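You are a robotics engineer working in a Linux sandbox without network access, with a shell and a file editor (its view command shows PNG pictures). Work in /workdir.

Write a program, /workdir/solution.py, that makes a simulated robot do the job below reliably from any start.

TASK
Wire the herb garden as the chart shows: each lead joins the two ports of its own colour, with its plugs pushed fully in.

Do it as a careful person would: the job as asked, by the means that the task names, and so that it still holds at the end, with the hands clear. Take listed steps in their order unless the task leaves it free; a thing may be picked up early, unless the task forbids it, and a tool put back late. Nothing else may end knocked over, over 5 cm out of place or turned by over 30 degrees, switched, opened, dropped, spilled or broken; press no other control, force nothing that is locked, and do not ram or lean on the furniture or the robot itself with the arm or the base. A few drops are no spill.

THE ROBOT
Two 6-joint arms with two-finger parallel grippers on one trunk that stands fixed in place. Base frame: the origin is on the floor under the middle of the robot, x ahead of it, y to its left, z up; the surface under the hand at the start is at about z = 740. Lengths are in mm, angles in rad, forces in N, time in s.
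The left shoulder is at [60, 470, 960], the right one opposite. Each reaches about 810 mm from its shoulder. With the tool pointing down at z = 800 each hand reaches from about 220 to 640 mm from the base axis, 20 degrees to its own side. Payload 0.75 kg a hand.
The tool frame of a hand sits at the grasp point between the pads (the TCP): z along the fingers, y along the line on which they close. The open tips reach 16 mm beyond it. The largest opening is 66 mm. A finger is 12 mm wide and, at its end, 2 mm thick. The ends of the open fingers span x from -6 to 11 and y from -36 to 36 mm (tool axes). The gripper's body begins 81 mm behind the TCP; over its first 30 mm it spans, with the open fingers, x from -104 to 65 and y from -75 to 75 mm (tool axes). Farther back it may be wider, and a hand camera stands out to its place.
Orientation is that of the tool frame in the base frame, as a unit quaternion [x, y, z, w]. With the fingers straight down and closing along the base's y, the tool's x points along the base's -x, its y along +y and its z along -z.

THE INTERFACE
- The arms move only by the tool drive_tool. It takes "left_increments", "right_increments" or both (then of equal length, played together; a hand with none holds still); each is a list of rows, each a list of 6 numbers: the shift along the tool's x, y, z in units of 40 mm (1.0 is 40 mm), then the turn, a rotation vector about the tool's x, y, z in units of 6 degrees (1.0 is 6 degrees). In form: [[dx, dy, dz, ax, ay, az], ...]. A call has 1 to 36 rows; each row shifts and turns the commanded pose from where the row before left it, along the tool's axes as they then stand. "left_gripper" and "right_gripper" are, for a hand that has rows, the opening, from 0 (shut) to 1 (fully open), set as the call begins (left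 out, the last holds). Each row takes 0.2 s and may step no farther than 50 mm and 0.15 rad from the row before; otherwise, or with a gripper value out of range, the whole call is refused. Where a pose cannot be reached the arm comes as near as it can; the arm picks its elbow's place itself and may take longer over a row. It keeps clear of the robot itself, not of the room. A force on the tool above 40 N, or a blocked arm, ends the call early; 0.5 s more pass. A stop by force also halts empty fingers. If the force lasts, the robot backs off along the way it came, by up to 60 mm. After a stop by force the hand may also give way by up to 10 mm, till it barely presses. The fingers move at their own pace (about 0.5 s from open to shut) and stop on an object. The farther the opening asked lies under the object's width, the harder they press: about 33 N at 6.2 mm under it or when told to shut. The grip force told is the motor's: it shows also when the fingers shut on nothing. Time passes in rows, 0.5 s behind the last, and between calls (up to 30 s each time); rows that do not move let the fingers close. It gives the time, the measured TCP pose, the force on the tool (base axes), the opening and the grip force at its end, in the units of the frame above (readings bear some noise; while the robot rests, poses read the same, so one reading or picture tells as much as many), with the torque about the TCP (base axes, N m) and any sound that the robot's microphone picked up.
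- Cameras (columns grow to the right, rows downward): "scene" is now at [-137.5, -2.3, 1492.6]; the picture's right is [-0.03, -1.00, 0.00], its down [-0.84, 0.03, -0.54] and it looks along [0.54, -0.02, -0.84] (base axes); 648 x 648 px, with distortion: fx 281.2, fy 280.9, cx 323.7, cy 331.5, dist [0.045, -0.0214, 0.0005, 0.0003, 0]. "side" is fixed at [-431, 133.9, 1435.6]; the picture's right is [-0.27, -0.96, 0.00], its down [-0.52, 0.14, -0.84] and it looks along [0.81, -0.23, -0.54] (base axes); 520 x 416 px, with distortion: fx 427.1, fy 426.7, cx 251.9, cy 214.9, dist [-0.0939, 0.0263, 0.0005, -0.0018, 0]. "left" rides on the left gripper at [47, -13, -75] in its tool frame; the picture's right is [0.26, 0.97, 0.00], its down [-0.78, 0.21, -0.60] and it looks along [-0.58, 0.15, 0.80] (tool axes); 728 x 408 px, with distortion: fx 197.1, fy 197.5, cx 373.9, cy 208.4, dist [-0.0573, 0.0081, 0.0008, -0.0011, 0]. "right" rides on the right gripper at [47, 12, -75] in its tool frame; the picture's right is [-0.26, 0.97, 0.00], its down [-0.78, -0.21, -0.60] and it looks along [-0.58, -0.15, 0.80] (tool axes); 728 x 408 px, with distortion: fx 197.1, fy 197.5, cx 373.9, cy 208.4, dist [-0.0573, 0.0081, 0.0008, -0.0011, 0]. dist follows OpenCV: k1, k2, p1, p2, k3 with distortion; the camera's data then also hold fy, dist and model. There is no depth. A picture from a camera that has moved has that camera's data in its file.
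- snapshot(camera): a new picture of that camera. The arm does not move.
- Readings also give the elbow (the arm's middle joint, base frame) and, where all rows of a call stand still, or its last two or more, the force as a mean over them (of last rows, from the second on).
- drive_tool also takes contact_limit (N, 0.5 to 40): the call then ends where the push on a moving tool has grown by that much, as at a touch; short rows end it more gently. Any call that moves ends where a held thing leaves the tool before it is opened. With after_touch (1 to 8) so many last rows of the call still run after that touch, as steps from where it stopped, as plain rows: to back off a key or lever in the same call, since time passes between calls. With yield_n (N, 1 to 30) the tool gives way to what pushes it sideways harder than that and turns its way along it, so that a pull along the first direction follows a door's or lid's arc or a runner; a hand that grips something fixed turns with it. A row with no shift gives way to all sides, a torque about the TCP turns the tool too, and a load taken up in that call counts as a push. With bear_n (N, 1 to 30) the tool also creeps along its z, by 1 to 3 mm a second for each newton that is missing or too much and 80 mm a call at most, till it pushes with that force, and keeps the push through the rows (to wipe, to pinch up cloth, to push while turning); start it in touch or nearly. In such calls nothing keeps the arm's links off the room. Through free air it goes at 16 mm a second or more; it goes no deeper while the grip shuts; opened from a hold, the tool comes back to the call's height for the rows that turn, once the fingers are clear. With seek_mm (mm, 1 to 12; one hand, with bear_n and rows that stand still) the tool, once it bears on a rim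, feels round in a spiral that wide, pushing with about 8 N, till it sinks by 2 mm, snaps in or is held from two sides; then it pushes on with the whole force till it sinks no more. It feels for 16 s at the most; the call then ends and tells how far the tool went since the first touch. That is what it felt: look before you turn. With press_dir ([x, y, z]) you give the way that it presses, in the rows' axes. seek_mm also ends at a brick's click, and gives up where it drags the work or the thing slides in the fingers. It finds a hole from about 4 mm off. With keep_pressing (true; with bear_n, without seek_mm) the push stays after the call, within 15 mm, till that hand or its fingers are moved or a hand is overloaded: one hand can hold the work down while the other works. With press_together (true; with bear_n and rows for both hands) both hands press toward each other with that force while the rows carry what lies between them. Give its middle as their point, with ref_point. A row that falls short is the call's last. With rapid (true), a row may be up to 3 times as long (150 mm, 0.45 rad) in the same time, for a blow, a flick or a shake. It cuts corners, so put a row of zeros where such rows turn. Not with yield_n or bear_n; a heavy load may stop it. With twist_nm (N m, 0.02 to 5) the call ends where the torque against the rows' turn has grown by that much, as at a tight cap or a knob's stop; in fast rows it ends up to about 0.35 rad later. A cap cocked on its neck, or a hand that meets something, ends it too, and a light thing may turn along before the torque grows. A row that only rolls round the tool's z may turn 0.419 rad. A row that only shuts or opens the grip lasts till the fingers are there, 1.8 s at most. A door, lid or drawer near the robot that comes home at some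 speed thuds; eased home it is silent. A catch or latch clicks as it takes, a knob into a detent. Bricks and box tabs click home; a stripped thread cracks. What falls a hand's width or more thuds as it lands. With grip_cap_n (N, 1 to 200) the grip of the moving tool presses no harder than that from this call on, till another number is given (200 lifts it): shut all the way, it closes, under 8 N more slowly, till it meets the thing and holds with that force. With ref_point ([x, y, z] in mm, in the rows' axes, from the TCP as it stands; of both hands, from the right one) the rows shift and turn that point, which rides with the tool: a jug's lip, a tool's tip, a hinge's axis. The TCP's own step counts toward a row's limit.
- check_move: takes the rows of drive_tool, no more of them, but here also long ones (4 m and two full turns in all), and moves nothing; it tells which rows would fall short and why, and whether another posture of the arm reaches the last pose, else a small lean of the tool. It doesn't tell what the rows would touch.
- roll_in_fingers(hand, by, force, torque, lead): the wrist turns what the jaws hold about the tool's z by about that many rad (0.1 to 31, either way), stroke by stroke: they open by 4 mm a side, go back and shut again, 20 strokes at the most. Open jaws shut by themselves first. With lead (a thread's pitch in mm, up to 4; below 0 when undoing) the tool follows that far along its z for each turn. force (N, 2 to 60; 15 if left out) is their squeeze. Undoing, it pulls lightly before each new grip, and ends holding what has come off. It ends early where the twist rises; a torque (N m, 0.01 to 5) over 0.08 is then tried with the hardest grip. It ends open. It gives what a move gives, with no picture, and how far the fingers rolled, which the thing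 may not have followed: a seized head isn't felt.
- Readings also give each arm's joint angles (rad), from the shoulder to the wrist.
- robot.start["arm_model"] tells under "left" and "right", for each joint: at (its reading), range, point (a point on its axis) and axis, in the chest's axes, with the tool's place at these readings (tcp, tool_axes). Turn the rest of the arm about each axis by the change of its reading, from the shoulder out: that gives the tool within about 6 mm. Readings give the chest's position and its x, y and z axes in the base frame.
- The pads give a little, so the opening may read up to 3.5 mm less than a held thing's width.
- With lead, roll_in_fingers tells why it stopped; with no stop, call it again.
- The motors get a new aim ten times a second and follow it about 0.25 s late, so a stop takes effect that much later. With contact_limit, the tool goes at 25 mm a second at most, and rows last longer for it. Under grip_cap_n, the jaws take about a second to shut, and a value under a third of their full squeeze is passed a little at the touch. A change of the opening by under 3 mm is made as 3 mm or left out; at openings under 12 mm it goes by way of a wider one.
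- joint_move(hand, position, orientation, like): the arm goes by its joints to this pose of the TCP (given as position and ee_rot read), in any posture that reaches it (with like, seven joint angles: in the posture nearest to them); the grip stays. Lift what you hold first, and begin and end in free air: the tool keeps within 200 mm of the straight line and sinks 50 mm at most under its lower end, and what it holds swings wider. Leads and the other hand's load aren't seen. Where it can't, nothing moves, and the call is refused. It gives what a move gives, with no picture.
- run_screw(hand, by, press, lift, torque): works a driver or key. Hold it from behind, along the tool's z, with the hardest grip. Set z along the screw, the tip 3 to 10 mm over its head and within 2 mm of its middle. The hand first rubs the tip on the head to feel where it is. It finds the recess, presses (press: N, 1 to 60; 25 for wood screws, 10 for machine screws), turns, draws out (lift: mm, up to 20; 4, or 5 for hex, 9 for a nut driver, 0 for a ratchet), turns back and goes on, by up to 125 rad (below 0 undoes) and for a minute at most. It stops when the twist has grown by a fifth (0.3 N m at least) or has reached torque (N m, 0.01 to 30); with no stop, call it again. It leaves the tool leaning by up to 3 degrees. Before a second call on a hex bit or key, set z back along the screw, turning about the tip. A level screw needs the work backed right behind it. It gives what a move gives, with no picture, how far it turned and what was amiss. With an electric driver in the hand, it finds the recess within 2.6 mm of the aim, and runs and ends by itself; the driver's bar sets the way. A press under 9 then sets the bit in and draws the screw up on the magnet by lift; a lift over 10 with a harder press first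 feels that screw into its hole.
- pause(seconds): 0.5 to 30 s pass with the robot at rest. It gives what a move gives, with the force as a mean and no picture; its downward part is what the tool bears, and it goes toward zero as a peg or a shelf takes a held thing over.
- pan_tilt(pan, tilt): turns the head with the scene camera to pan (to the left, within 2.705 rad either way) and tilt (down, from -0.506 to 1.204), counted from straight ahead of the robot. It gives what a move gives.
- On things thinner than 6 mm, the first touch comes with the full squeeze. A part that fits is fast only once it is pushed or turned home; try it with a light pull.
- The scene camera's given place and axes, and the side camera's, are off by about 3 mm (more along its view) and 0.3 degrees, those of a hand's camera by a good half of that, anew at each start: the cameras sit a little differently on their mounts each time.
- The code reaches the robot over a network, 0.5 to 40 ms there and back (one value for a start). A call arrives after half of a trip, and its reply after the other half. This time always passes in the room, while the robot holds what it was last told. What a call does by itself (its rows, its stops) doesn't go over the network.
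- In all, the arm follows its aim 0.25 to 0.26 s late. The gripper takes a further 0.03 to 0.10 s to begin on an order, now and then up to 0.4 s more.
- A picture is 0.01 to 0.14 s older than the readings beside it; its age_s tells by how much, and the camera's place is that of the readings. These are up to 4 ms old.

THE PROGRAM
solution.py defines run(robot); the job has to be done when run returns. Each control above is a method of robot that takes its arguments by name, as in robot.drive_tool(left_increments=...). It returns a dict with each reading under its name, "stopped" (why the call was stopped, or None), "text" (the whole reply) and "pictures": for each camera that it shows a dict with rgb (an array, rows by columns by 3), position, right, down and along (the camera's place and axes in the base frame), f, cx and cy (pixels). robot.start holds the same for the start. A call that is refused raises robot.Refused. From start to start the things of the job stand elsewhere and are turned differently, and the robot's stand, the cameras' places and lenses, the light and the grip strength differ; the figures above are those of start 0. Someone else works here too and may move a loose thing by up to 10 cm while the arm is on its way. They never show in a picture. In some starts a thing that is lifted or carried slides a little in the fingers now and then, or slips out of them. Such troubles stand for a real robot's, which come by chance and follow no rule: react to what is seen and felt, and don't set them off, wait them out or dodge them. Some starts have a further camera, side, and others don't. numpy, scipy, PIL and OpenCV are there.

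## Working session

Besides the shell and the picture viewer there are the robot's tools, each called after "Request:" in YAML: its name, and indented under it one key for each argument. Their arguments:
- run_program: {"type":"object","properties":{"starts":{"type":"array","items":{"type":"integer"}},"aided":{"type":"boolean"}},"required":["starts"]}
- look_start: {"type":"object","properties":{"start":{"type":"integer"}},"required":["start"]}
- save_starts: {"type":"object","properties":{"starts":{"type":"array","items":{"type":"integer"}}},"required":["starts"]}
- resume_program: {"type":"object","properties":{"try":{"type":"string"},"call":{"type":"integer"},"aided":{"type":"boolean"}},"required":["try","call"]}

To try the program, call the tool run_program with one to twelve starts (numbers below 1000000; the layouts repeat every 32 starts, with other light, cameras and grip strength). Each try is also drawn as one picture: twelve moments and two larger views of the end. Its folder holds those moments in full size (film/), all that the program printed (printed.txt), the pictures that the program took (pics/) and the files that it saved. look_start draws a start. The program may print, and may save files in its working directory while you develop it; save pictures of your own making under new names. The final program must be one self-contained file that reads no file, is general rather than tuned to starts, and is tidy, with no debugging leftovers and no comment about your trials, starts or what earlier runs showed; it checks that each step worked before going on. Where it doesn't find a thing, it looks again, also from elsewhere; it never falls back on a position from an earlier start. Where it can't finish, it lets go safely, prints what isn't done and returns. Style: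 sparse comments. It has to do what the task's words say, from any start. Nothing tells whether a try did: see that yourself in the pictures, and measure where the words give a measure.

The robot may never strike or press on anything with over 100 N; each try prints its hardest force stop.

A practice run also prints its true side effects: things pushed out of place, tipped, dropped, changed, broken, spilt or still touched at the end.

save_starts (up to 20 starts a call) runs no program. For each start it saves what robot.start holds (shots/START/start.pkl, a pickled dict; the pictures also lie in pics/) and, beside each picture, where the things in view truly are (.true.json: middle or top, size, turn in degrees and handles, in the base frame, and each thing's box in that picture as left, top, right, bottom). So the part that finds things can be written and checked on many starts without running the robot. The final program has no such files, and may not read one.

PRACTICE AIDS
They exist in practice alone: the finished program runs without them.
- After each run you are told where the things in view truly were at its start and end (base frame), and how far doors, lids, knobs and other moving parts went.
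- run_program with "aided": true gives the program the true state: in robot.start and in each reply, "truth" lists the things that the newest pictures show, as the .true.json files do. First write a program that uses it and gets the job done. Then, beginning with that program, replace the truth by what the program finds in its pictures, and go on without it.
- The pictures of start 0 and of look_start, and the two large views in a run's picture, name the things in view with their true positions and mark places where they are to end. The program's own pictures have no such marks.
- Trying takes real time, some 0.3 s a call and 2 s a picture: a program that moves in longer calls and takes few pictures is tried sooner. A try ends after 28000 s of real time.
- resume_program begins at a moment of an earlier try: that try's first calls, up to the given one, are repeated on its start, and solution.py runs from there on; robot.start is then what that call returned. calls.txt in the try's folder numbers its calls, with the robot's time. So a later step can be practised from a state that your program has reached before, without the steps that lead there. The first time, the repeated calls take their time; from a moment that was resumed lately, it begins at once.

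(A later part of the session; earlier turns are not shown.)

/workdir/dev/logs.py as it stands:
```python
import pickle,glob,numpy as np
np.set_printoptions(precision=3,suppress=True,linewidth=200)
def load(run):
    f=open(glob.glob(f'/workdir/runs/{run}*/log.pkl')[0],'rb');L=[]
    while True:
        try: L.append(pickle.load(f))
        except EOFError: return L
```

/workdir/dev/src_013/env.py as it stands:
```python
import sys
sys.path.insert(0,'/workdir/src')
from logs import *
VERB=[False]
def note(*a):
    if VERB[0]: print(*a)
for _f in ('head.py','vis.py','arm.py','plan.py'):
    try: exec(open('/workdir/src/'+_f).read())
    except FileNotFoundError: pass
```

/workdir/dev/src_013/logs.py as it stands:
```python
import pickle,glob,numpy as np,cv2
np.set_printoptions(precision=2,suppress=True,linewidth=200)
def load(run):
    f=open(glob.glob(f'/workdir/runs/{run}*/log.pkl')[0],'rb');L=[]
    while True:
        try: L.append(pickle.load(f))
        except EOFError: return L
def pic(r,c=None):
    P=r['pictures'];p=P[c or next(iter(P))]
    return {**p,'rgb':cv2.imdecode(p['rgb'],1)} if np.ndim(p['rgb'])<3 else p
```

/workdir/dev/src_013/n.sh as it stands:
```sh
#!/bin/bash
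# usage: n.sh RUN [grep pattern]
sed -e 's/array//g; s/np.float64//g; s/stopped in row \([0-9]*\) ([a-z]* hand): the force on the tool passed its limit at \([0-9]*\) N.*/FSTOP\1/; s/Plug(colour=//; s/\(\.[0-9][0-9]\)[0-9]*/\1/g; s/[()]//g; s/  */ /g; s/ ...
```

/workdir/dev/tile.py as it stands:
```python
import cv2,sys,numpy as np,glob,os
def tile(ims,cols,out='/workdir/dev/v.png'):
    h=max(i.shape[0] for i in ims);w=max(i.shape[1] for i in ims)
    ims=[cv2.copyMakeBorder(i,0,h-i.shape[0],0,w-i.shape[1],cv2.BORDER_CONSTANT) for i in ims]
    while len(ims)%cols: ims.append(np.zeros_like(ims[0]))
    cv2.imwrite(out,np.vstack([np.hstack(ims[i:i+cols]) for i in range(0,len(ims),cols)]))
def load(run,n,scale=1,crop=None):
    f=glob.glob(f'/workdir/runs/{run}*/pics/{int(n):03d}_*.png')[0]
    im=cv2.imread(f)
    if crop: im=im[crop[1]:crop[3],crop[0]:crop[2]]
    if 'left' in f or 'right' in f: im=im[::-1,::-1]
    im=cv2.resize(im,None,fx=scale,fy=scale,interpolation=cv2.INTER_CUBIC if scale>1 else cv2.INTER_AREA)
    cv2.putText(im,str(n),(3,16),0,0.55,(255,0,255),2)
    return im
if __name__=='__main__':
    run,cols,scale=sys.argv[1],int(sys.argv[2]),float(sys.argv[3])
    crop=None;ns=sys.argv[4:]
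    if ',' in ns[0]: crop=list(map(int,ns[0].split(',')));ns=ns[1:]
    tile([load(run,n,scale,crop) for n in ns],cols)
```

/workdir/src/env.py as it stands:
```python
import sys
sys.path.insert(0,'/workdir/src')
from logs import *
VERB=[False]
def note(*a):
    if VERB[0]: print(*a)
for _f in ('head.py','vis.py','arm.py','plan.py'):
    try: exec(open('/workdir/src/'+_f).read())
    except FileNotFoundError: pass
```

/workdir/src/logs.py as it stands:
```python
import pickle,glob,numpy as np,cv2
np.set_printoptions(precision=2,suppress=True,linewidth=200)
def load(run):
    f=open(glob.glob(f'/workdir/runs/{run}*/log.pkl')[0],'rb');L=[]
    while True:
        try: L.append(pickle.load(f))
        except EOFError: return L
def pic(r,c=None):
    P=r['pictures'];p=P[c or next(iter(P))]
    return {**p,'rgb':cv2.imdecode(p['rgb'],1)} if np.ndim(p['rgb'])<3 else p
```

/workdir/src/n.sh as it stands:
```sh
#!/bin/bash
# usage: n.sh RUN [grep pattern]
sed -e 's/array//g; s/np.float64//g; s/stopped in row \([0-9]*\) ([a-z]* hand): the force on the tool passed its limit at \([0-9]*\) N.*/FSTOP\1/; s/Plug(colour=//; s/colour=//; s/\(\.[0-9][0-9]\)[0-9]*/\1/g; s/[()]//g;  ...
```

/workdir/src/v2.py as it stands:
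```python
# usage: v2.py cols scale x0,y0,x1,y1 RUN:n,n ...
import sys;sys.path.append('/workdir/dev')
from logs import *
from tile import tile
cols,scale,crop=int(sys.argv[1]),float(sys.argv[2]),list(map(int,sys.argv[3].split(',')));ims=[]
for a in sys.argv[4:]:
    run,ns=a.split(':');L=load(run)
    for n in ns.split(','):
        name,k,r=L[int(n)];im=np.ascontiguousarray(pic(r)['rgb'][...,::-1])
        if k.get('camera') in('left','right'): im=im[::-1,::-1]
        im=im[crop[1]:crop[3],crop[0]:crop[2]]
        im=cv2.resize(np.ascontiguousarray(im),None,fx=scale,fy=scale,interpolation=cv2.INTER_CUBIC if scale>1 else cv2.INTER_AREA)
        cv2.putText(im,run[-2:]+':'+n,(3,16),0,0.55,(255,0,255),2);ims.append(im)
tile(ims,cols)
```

```bash
cd /workdir/src; for s in 245 238 243 246 247 248 249 250 251 252 253; do echo "== $s"; W=110 ./n.sh 028_start$s 'MOVE|FAIL|SEARCH|TROUBLE|VISIT|RESULT.*False|REFUSED|again|left the tool'; done; echo == 254;  W=130 ./n.sh 028_start254 'PLUG|DRAW|MOVE|FAIL|SEARCH|TROUBLE|VISIT|RESULT.*False|REFUSED|again|left the tool|CALIB'
```

```text
== 245
MOVE 'red' [464.5 -81. 747. ] 279 right [0. 0. 0.] None t 340.60
 FAIL red tangled
== 238
 FAIL red missed
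MOVE 'red' [364.5 -37. 747. ] 274 left [15. 0. 0.] None t 687.80
 RESULT blue 7.98 False [492, -330, 782, 92, 90] t 1072.70
 again 12.50 [-0.1 -1.1 -2.8] 7.98
 RESULT orange 2.39 False [500, -430, 782, 90, 91] t 1302.40
 again 13.20 [0.1 3. -1.3] 2.39
== 243
== 246
MOVE 'red' [470.5 14. 747. ] 274 left [15. 0. 0.] None t 348.30
 RESULT blue 0.34 False [551, 0, 782, 89, 90] t 711.80
 again 12.50 [0.7 0.4 -2.2] 0.34
== 247
 FAIL green moved
 FAIL green unseen
 RESULT orange 2.40 False [499, -92, 782, 89, 90] t 691.70
 again 12.60 [0.6 -0.2 -1.9] 2.40
MOVE 'green' [361. -136. 747.] 70 right [15. 0. 0.] None t 721.30
MOVE 'orange' [397.5 -369.5 747. ] 199 right [0. -10. 0.] None t 1228.50
== 248
MOVE 'red' [457. -15. 747.] 280 left [15. 10. 0.] None t 262.80
 FAIL yellow tangled
== 249
 FAIL yellow tangled
 FAIL yellow tangled
 FAIL yellow tangled
 FAIL red unseen
== 250
 FAIL orange missed
MOVE 'orange' [347. -76. 747.] 94 right [15. 0. 0.] None t 645.00
== 251
MOVE 'yellow' [368.5 -25.5 747. ] 280 left [15. 0. 0.] None t 309.70
MOVE 'red' [383.5 -119. 747. ] 270 right [15. 0. 0.] None t 355.70
 FAIL red missed
MOVE 'red' [387. -117. 747.] 270 left [30. 10. 0.] None t 390.70
 FAIL red missed
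MOVE 'green' [377.5 -243.5 747. ] 85 right [15. 0. 0.] None t 423.40
 FAIL green tangled
 FAIL green tangled
 FAIL green tangled
== 252
 RESULT blue 2.83 False [448, -430, 782, 90, 90] t 979.10
 again 12.60 [0.4 0.5 -2.8] 2.83
== 253
 RESULT yellow 3.54 False [551, 215, 782, 90, 90] t 893.20
 again 12.90 [-0.1 -0.2 -3. ] 3.54
== 254
CALIBRATED left [0.9 -2.3 0.9]
CALIBRATED right [5.3 -1.9 -1.2]
DRAW 'orange' [343. -419.5 747. ] 270 right [15. 0. 0.] [362. -776. 747.] t 42.70
DRAW 'red' [478.5 294.5 747. ] 90 left [15. 0. 0.] [452. 436. 747.] t 81.50
DRAW 'blue' [421.5 -554.5 747. ] 640 right [15. 0. 0.] [422. -726. 747.] t 122.70
DRAW 'yellow' [535.5 -93.5 747. ] 80 right [15. -34. 0.] [398. 30. 747.] t 157.70
DRAW 'yellow' [389. 30. 747.] 94 left [0. 0. 0.] [380. 350. 747.] t 202.90
DRAW 'green' [424.5 -191.5 747. ] 280 right [15. 0. 0.] [446. -636. 747.] t 247.60
DRAW 'yellow' [374.5 283.5 747. ] 90 left [15. 0. 0.] [392. 350. 747.] t 287.10
PLUG 'red' [483. -144. 747.] 275 right [25. 15. 18.] [552. -114. 782.] t 327.10
PLUG 'green' [385. -268. 747.] 100 right [30. 0. 0.] [552. -238. 782.] t 410.20
MOVE 'yellow' [387. -61.5 747. ] 270 left [30. 0. 0.] None t 496.20
DRAW 'yellow' [387. 265.5 747. ] 75 left [15. 0. 180.] [386. 350. 747.] t 541.10
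MOVE 'yellow' [395. -53.5 747. ] 270 right [0. 0. 0.] None t 579.80
DRAW 'yellow' [378. 280.5 747. ] 79 left [30. 0. 0.] [380. 350. 747.] t 619.20
MOVE 'yellow' [399. -65. 747.] 274 right [15. 0. 180.] None t 663.10
DRAW 'yellow' [379. 267. 747.] 79 left [30. 0. 180.] [380. 350. 747.] t 702.90
MOVE 'yellow' [403.5 -52. 747. ] 275 left [-15. 0. 180.] None t 743.00
PLUG 'yellow' [357. -80. 747.] 265 right [25. 8. 18.] [552. -72. 782.] t 784.80
PLUG 'orange' [359. -178.5 747. ] 90 right [30. 0. 0.] [552. -198. 782.] t 863.00
PLUG 'blue' [383.5 -150.5 747. ] 470 right [30. 0. 0.] [552. -154. 782.] t 948.40
PLUG 'green' [412.5 -516.5 747. ] 289 right [30. 0. 0.] [552. -346. 782.] t 1029.70
MOVE 'blue' [547.5 -466.5 747. ] 265 right [-15. 34. 0.] None t 1103.90
 FAIL blue moved
MOVE 'blue' [547.5 -466.5 747. ] 265 right [-15. 34. 0.] None t 1117.30
 FAIL blue moved
MOVE 'blue' [547.5 -466.5 747. ] 265 right [-15. 34. 0.] None t 1130.50
 FAIL blue moved
MOVE 'blue' [547.5 -467. 747. ] 265 right [-15. 34. 0.] None t 1144.00
 FAIL blue moved
MOVE 'blue' [547.5 -467. 747. ] 265 right [-15. 34. 0.] None t 1157.50
 FAIL blue moved
MOVE 'blue' [547.5 -467. 747. ] 265 right [-15. 34. 0.] None t 1170.90
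 FAIL blue moved
MOVE 'blue' [547.5 -467.5 747. ] 265 right [0. -34. 180.] None t 1184.50
 FAIL blue missed
MOVE 'blue' [547.5 -466.5 747. ] 265 right [-15. 34. 0.] None t 1218.30
 FAIL blue moved
MOVE 'blue' [547.5 -467. 747. ] 265 right [0. -34. 180.] None t 1231.60
 FAIL blue missed
MOVE 'blue' [547.5 -469.5 747. ] 265 right [-15. -34. 180.] None t 1264.20
 FAIL blue missed
MOVE 'blue' [547.5 -470.5 747. ] 265 right [-15. 34. 0.] None t 1291.70
 FAIL blue moved
MOVE 'blue' [547.5 -470. 747. ] 265 right [0. -34. 180.] None t 1305.10
 FAIL blue missed
PLUG 'yellow' [359. 240.5 747. ] 94 left [30. 0. -18.] [552. 60. 782.] t 1339.60
PLUG 'red' [447. 386. 747.] 75 left [30. 0. 0.] [552. 196. 782.] t 1415.50
MOVE 'blue' [547.5 -474.5 747. ] 265 right [-15. 34. 0.] None t 1487.80
 FAIL blue moved
MOVE 'blue' [547.5 -473. 747. ] 265 right [-15. -34. 180.] None t 1501.40
 FAIL blue missed
PLUG 'orange' [358. -706.5 747. ] 270 right [30. 0. 18.] [552. -536. 782.] t 1528.10
MOVE 'blue' [546. -469. 747.] 289 right [-15. -34. 180.] None t 1612.70
 FAIL blue missed
MOVE 'blue' [544.5 -474.5 747. ] 294 right [-15. -34. 180.] None t 1639.60
 FAIL blue turned
MOVE 'blue' [544.5 -474.5 747. ] -95 right [0. 34. 0.] None t 1655.90
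 FAIL blue moved
MOVE 'blue' [547.5 -486.5 747. ] -95 right [-15. 34. 0.] None t 1674.70
 FAIL blue moved
MOVE 'blue' [544.5 -474.5 747. ] -95 right [0. 34. 0.] None t 1687.70
 FAIL blue moved
MOVE 'blue' [544.5 -474.5 747. ] -95 right [0. -34. 180.] None t 1706.30
 FAIL blue moved
MOVE 'blue' [544.5 -474.5 747. ] -95 right [-15. 34. 0.] None t 1723.90
PLUG 'blue' [409. -458.5 747. ] 250 right [30. 0. -12.] [552. -436. 782.] t 1763.90
```

```bash
cd /workdir/src; grep -B7 -A3 -E "limit at (4[5-9]|5[0-9]) N" ../runs/028_start252/notes.txt ../runs/027_start238/notes.txt -h | cut -c1-170 | sed 's/np.float64//g; s/  */ /g'
```

```text
 CUT right stopped in row 9 (right hand): the force on the tool passed its limit at 40 N (the readings are from after the stop); the commanded pose is now the measured 
 push F 12.00 22.77 d 37.69 g -0.08 [-1. 1.8] [-1.6 -0.6 0.5] False [(449, -430, 782, 89, 90)]
 push F 15.00 22.77 d 37.89 g 0.20 [-1.1 1.5] [-35.6 0.1 14. ] False [(449, -430, 782, 89, 90)]
 push F 18.00 22.77 d 37.99 g 0.10 [-0.9 1.4] [-38.3 0.9 13.7] False [(449, -430, 782, 89, 90)]
 CUT right stopped in row 1 (right hand): the force on the tool passed its limit at 40 N (the readings are from after the stop); the commanded pose is now the measured 
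 push F 21.00 22.77 d 37.48 g -0.52 [-0.9 1.2] [-1.6 1.6 -0.4] False [(449, -430, 782, 89, 91)]
 push F 24.00 22.77 d 37.60 g 0.12 [-0.9 1.9] [-29.1 1.3 -5.3] False [(449, -430, 782, 90, 90)]
 CUT right stopped in row 9 (right hand): the force on the tool passed its limit at 46 N (the readings are from after the stop); the commanded pose is now the measured 
 push F 27.00 22.77 d 37.50 g -0.10 [-1.3 1.7] [-1.2 0.7 -0.1] False [(449, -430, 782, 89, 90)]
 CUT right stopped in row 8 (right hand): the force on the tool passed its limit at 52 N (the readings are from after the stop); the commanded pose is now the measured 
 push F 30.00 22.77 d 37.95 g 0.45 [-0.6 1.2] [-1.5 -0.7 -0.8] False [(448, -430, 782, 90, 90)]
 CUT right stopped in row 5 (right hand): the force on the tool passed its limit at 49 N (the readings are from after the stop); the commanded pose is now the measured 
 push F 33.00 22.77 d 37.89 g -0.05 [-0.7 1. ] [ 0.8 -1.8 0.7] False [(448, -430, 782, 89, 91)]
 CUT right stopped in row 8 (right hand): the force on the tool passed its limit at 56 N (the readings are from after the stop); the commanded pose is now the measured 
 push F 33 22.77 d 37.47 g -0.43 [-0.9 1.4] [ 2.2 -1.7 -1.2] False [(448, -430, 782, 90, 90)]
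 push F 33 22.77 d 37.40 g -0.07 [-0.9 1.9] [-29.4 1.4 -4.5] False [(448, -430, 782, 90, 90)]
 relaxed 0 [ 3.9 -1.4 -1.2] [(448, -430, 782, 90, 90)]
--
 push F 6.00 23.07 d 27.39 g 1.63 [-0.6 1.2] [-19.1 -2.3 0.6] False [(497, -330, 782, 98, 90)]
 push F 9.00 23.07 d 27.38 g -0.01 [-0.8 1. ] [-18.8 0.7 2.5] False [(497, -330, 782, 108, 91)]
 push F 12.00 23.07 d 27.36 g -0.02 [-1. 1.1] [-23. -2.7 2.1] False [(497, -330, 782, 107, 90)]
 push F 15.00 23.07 d 27.34 g -0.01 [-0.9 1.3] [-19.5 -1.6 -1.9] False [(497, -330, 782, 97, 90)]
 push F 18.00 23.07 d 27.65 g 0.31 [-0.9 1. ] [-28.2 -1.4 3.6] False [(497, -330, 782, 114, 90)]
 CUT right stopped in row 8 (right hand): the force on the tool passed its limit at 43 N (the readings are from after the stop); the commanded pose is now the measured 
 push F 21.00 23.07 d 27.76 g 0.11 [-0.4 0.3] [ 1.2 3.7 -1. ] False [(497, -330, 782, 103, 90)]
 CUT right stopped in row 8 (right hand): the force on the tool passed its limit at 45 N (the readings are from after the stop); the commanded pose is now the measured 
 push F 24.00 23.07 d 27.96 g 0.20 [-0.3 0.4] [0.3 1.6 1. ] False [(497, -330, 782, 92, 90)]
 CUT right stopped in row 9 (right hand): the force on the tool passed its limit at 48 N (the readings are from after the stop); the commanded pose is now the measured 
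 push F 27.00 23.07 d 27.31 g -0.66 [-0.4 0.4] [-0.9 2.3 2.1] False [(497, -330, 782, 87, 90)]
 CUT right stopped in row 9 (right hand): the force on the tool passed its limit at 52 N (the readings are from after the stop); the commanded pose is now the measured 
 push F 30.00 23.07 d 26.83 g -0.48 [-0.3 0.8] [-0.3 0.3 -2.3] False [(497, -330, 782, 81, 90)]
 CUT right stopped in row 9 (right hand): the force on the tool passed its limit at 52 N (the readings are from after the stop); the commanded pose is now the measured 
 push F 33.00 23.07 d 26.77 g -0.05 [-0.6 0.6] [ 1.9 2.8 -1.9] False [(497, -330, 782, 92, 90)]
 push F 33 23.07 d 28.01 g 1.24 [-1.1 0.7] [-35.5 -2.4 5.4] False [(497, -330, 782, 104, 90)]
 CUT right stopped in row 5 (right hand): the force on the tool passed its limit at 48 N (the readings are from after the stop); the commanded pose is now the measured 
 push F 33 23.07 d 27.15 g -0.86 [-0.5 0.6] [ 3.4 2.3 -2.1] False [(497, -330, 782, 81, 90)]
 relaxed 0 [ 3.8 2. -3.4] [(497, -330, 782, 81, 90)]
 pic 713 right
```

```bash
cd /workdir/src; W=200 ./n.sh 028_start254 | grep -vE 'track|down |skew|  ring|arch|push F|aim|held' | awk '/t 1103.90/,/t 1130.50/' | head -34; W=200 ./n.sh 028_start254 '^ blue \[|PLUG|DRAW|MOVE' | awk '/t 784.80/,/t 1103.90/'; cat sc.py; grep -c scene ../runs/028_start254/notes.txt
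```

```text
MOVE 'blue' [547.5 -466.5 747. ] 265 right [-15. 34. 0.] None t 1103.90
 pic 893 right
 lying fit True [560. , -423.9, 740.1], [0.1, -1. , -0.2], 0.87
 lying 1.30 [556. -423.5 747. ] 265.42 [560. , -423.9, 740.1], [0.1, -1. , -0.2]
 FAIL blue moved
 pic 898 scene
 red [1.17, [447. , 387.5], 75] [451, 401, 747, 77, 551, -108, 782, 0]
 orange [0.78, [358. , -706.5], 270, 0.26, [377. , -328.5], 75] [551, -192, 782, 179, 360, -712, 747, 87]
 yellow [1.17, [359., 242.], 95, 0.25, [421., 2.], 285] [362, 257, 747, 94, 551, -66, 782, 178]
 blue [1.03, [547.5, -466.5], 265] [551, -150, 782, 2, 548, -472, 747, 89]
 options [480, 'blue', -466, 'M', 766, 'yellow', 242, 'P', 855, 'red', 388, 'P', 1149, 'orange', -706, 'P', 1796, 'yellow', 242, 'M', 1885, 'red', 388, 'M']
MOVE 'blue' [547.5 -466.5 747. ] 265 right [-15. 34. 0.] None t 1117.30
 pic 901 right
 lying fit True [559.6, -424. , 739.3], [0.1, -1. , -0.2], 0.89
 lying 1.30 [554.5 -423.5 747. ] 270.00 [559.6, -424. , 739.3], [0.1, -1. , -0.2]
 FAIL blue moved
 pic 906 scene
 red [1.16, [447. , 387.5], 75] [451, 401, 747, 77, 551, -108, 782, 0]
 orange [0.73, [358.5, -705. ], 270, 0.36, [375.5, -328.5], 80] [551, -192, 782, 179, 360, -712, 747, 87]
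 yellow [1.16, [359. , 240.5], 95, 0.24, [420., 1.], 285] [362, 257, 747, 94, 551, -66, 782, 178]
 blue [1.02, [547.5, -466.5], 265] [551, -150, 782, 2, 548, -472, 747, 89]
 options [480, 'blue', -466, 'M', 766, 'yellow', 240, 'P', 855, 'red', 388, 'P', 1149, 'orange', -705, 'P', 1796, 'yellow', 240, 'M', 1885, 'red', 388, 'M']
MOVE 'blue' [547.5 -466.5 747. ] 265 right [-15. 34. 0.] None t 1130.50
PLUG 'yellow' [357. -80. 747.] 265 right [25. 8. 18.] [552. -72. 782.] t 784.80
 blue [0.7, [383.5, -150.5], 110, 0.67, [415.5, -693.5], 105] [384, -133, 747, 100, 419, -705, 747, 90]
PLUG 'orange' [359. -178.5 747. ] 90 right [30. 0. 0.] [552. -198. 782.] t 863.00
 blue [0.67, [415.5, -693.5], 105, 0.66, [383.5, -150.5], 111] [384, -133, 747, 100, 419, -705, 747, 90]
PLUG 'blue' [383.5 -150.5 747. ] 470 right [30. 0. 0.] [552. -154. 782.] t 948.40
 blue [0.74, [409.5, -633.5], 110] [551, -150, 782, 1, 414, -643, 747, 96]
PLUG 'green' [412.5 -516.5 747. ] 289 right [30. 0. 0.] [552. -346. 782.] t 1029.70
 blue [1.03, [547.5, -466.5], 265] [551, -150, 782, 2, 548, -472, 747, 89]
MOVE 'blue' [547.5 -466.5 747. ] 265 right [-15. 34. 0.] None t 1103.90
# usage: sc.py RUN cols [indices of scene pictures | t1-t2]   rectified scene pictures
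from env import *
import re
sys.path.append('/workdir/dev');from tile import tile
run,cols=sys.argv[1],int(sys.argv[2]);L=load(run)
T=open(glob.glob(f'/workdir/runs/{run}*/notes.txt')[0]).read()
face=float(re.search(r'ports \[.*?\[ *(\d+)\.',T)[1]);fan=min(map(float,re.findall(r'\[ *\d+\.\s*, *(-?\d+)\.',re.search(r'ports \[.*',T)[0])))
S=[(int(m[1]),m[2]) for m in re.finditer(r'pic (\d+) scene\n(?:(?!pic \d+ scene)[\s\S])*?((?:PLUG|MOVE|DRAW|VISIT) \S+|\Z)',T)]
ids=[i for a in sys.argv[3:] for i in (range(int(a.split('-')[0]),int(a.split('-')[1])+1) if '-' in a else [int(a)])] or range(len(S))
ims=[];k=2.0 if cols>1 else 1.2
for i in ids:
    if i>=len(S): continue
    v=View(pic(L[S[i][0]][2]))
    im=np.ascontiguousarray(v.at(grid(np.arange(face+70,face-290,-k)[:,None],np.arange(fan+1090,fan-330,-k),744.)).astype(np.uint8)[...,::-1])
    cv2.putText(im,f"{i}:{S[i][0]} {S[i][1].replace('colour=','')}",(3,14),0,0.5,(255,0,255),2);ims.append(im)
tile(ims,cols)
47
```

```bash
cd /workdir/src; python3 sc.py 028_start254 2 16-23; cp ../dev/v.png ../dev/v1.png; python3 v2.py 2 0.85 0,0,728,408 028_start254:893,901
```

```text
(no output)
```

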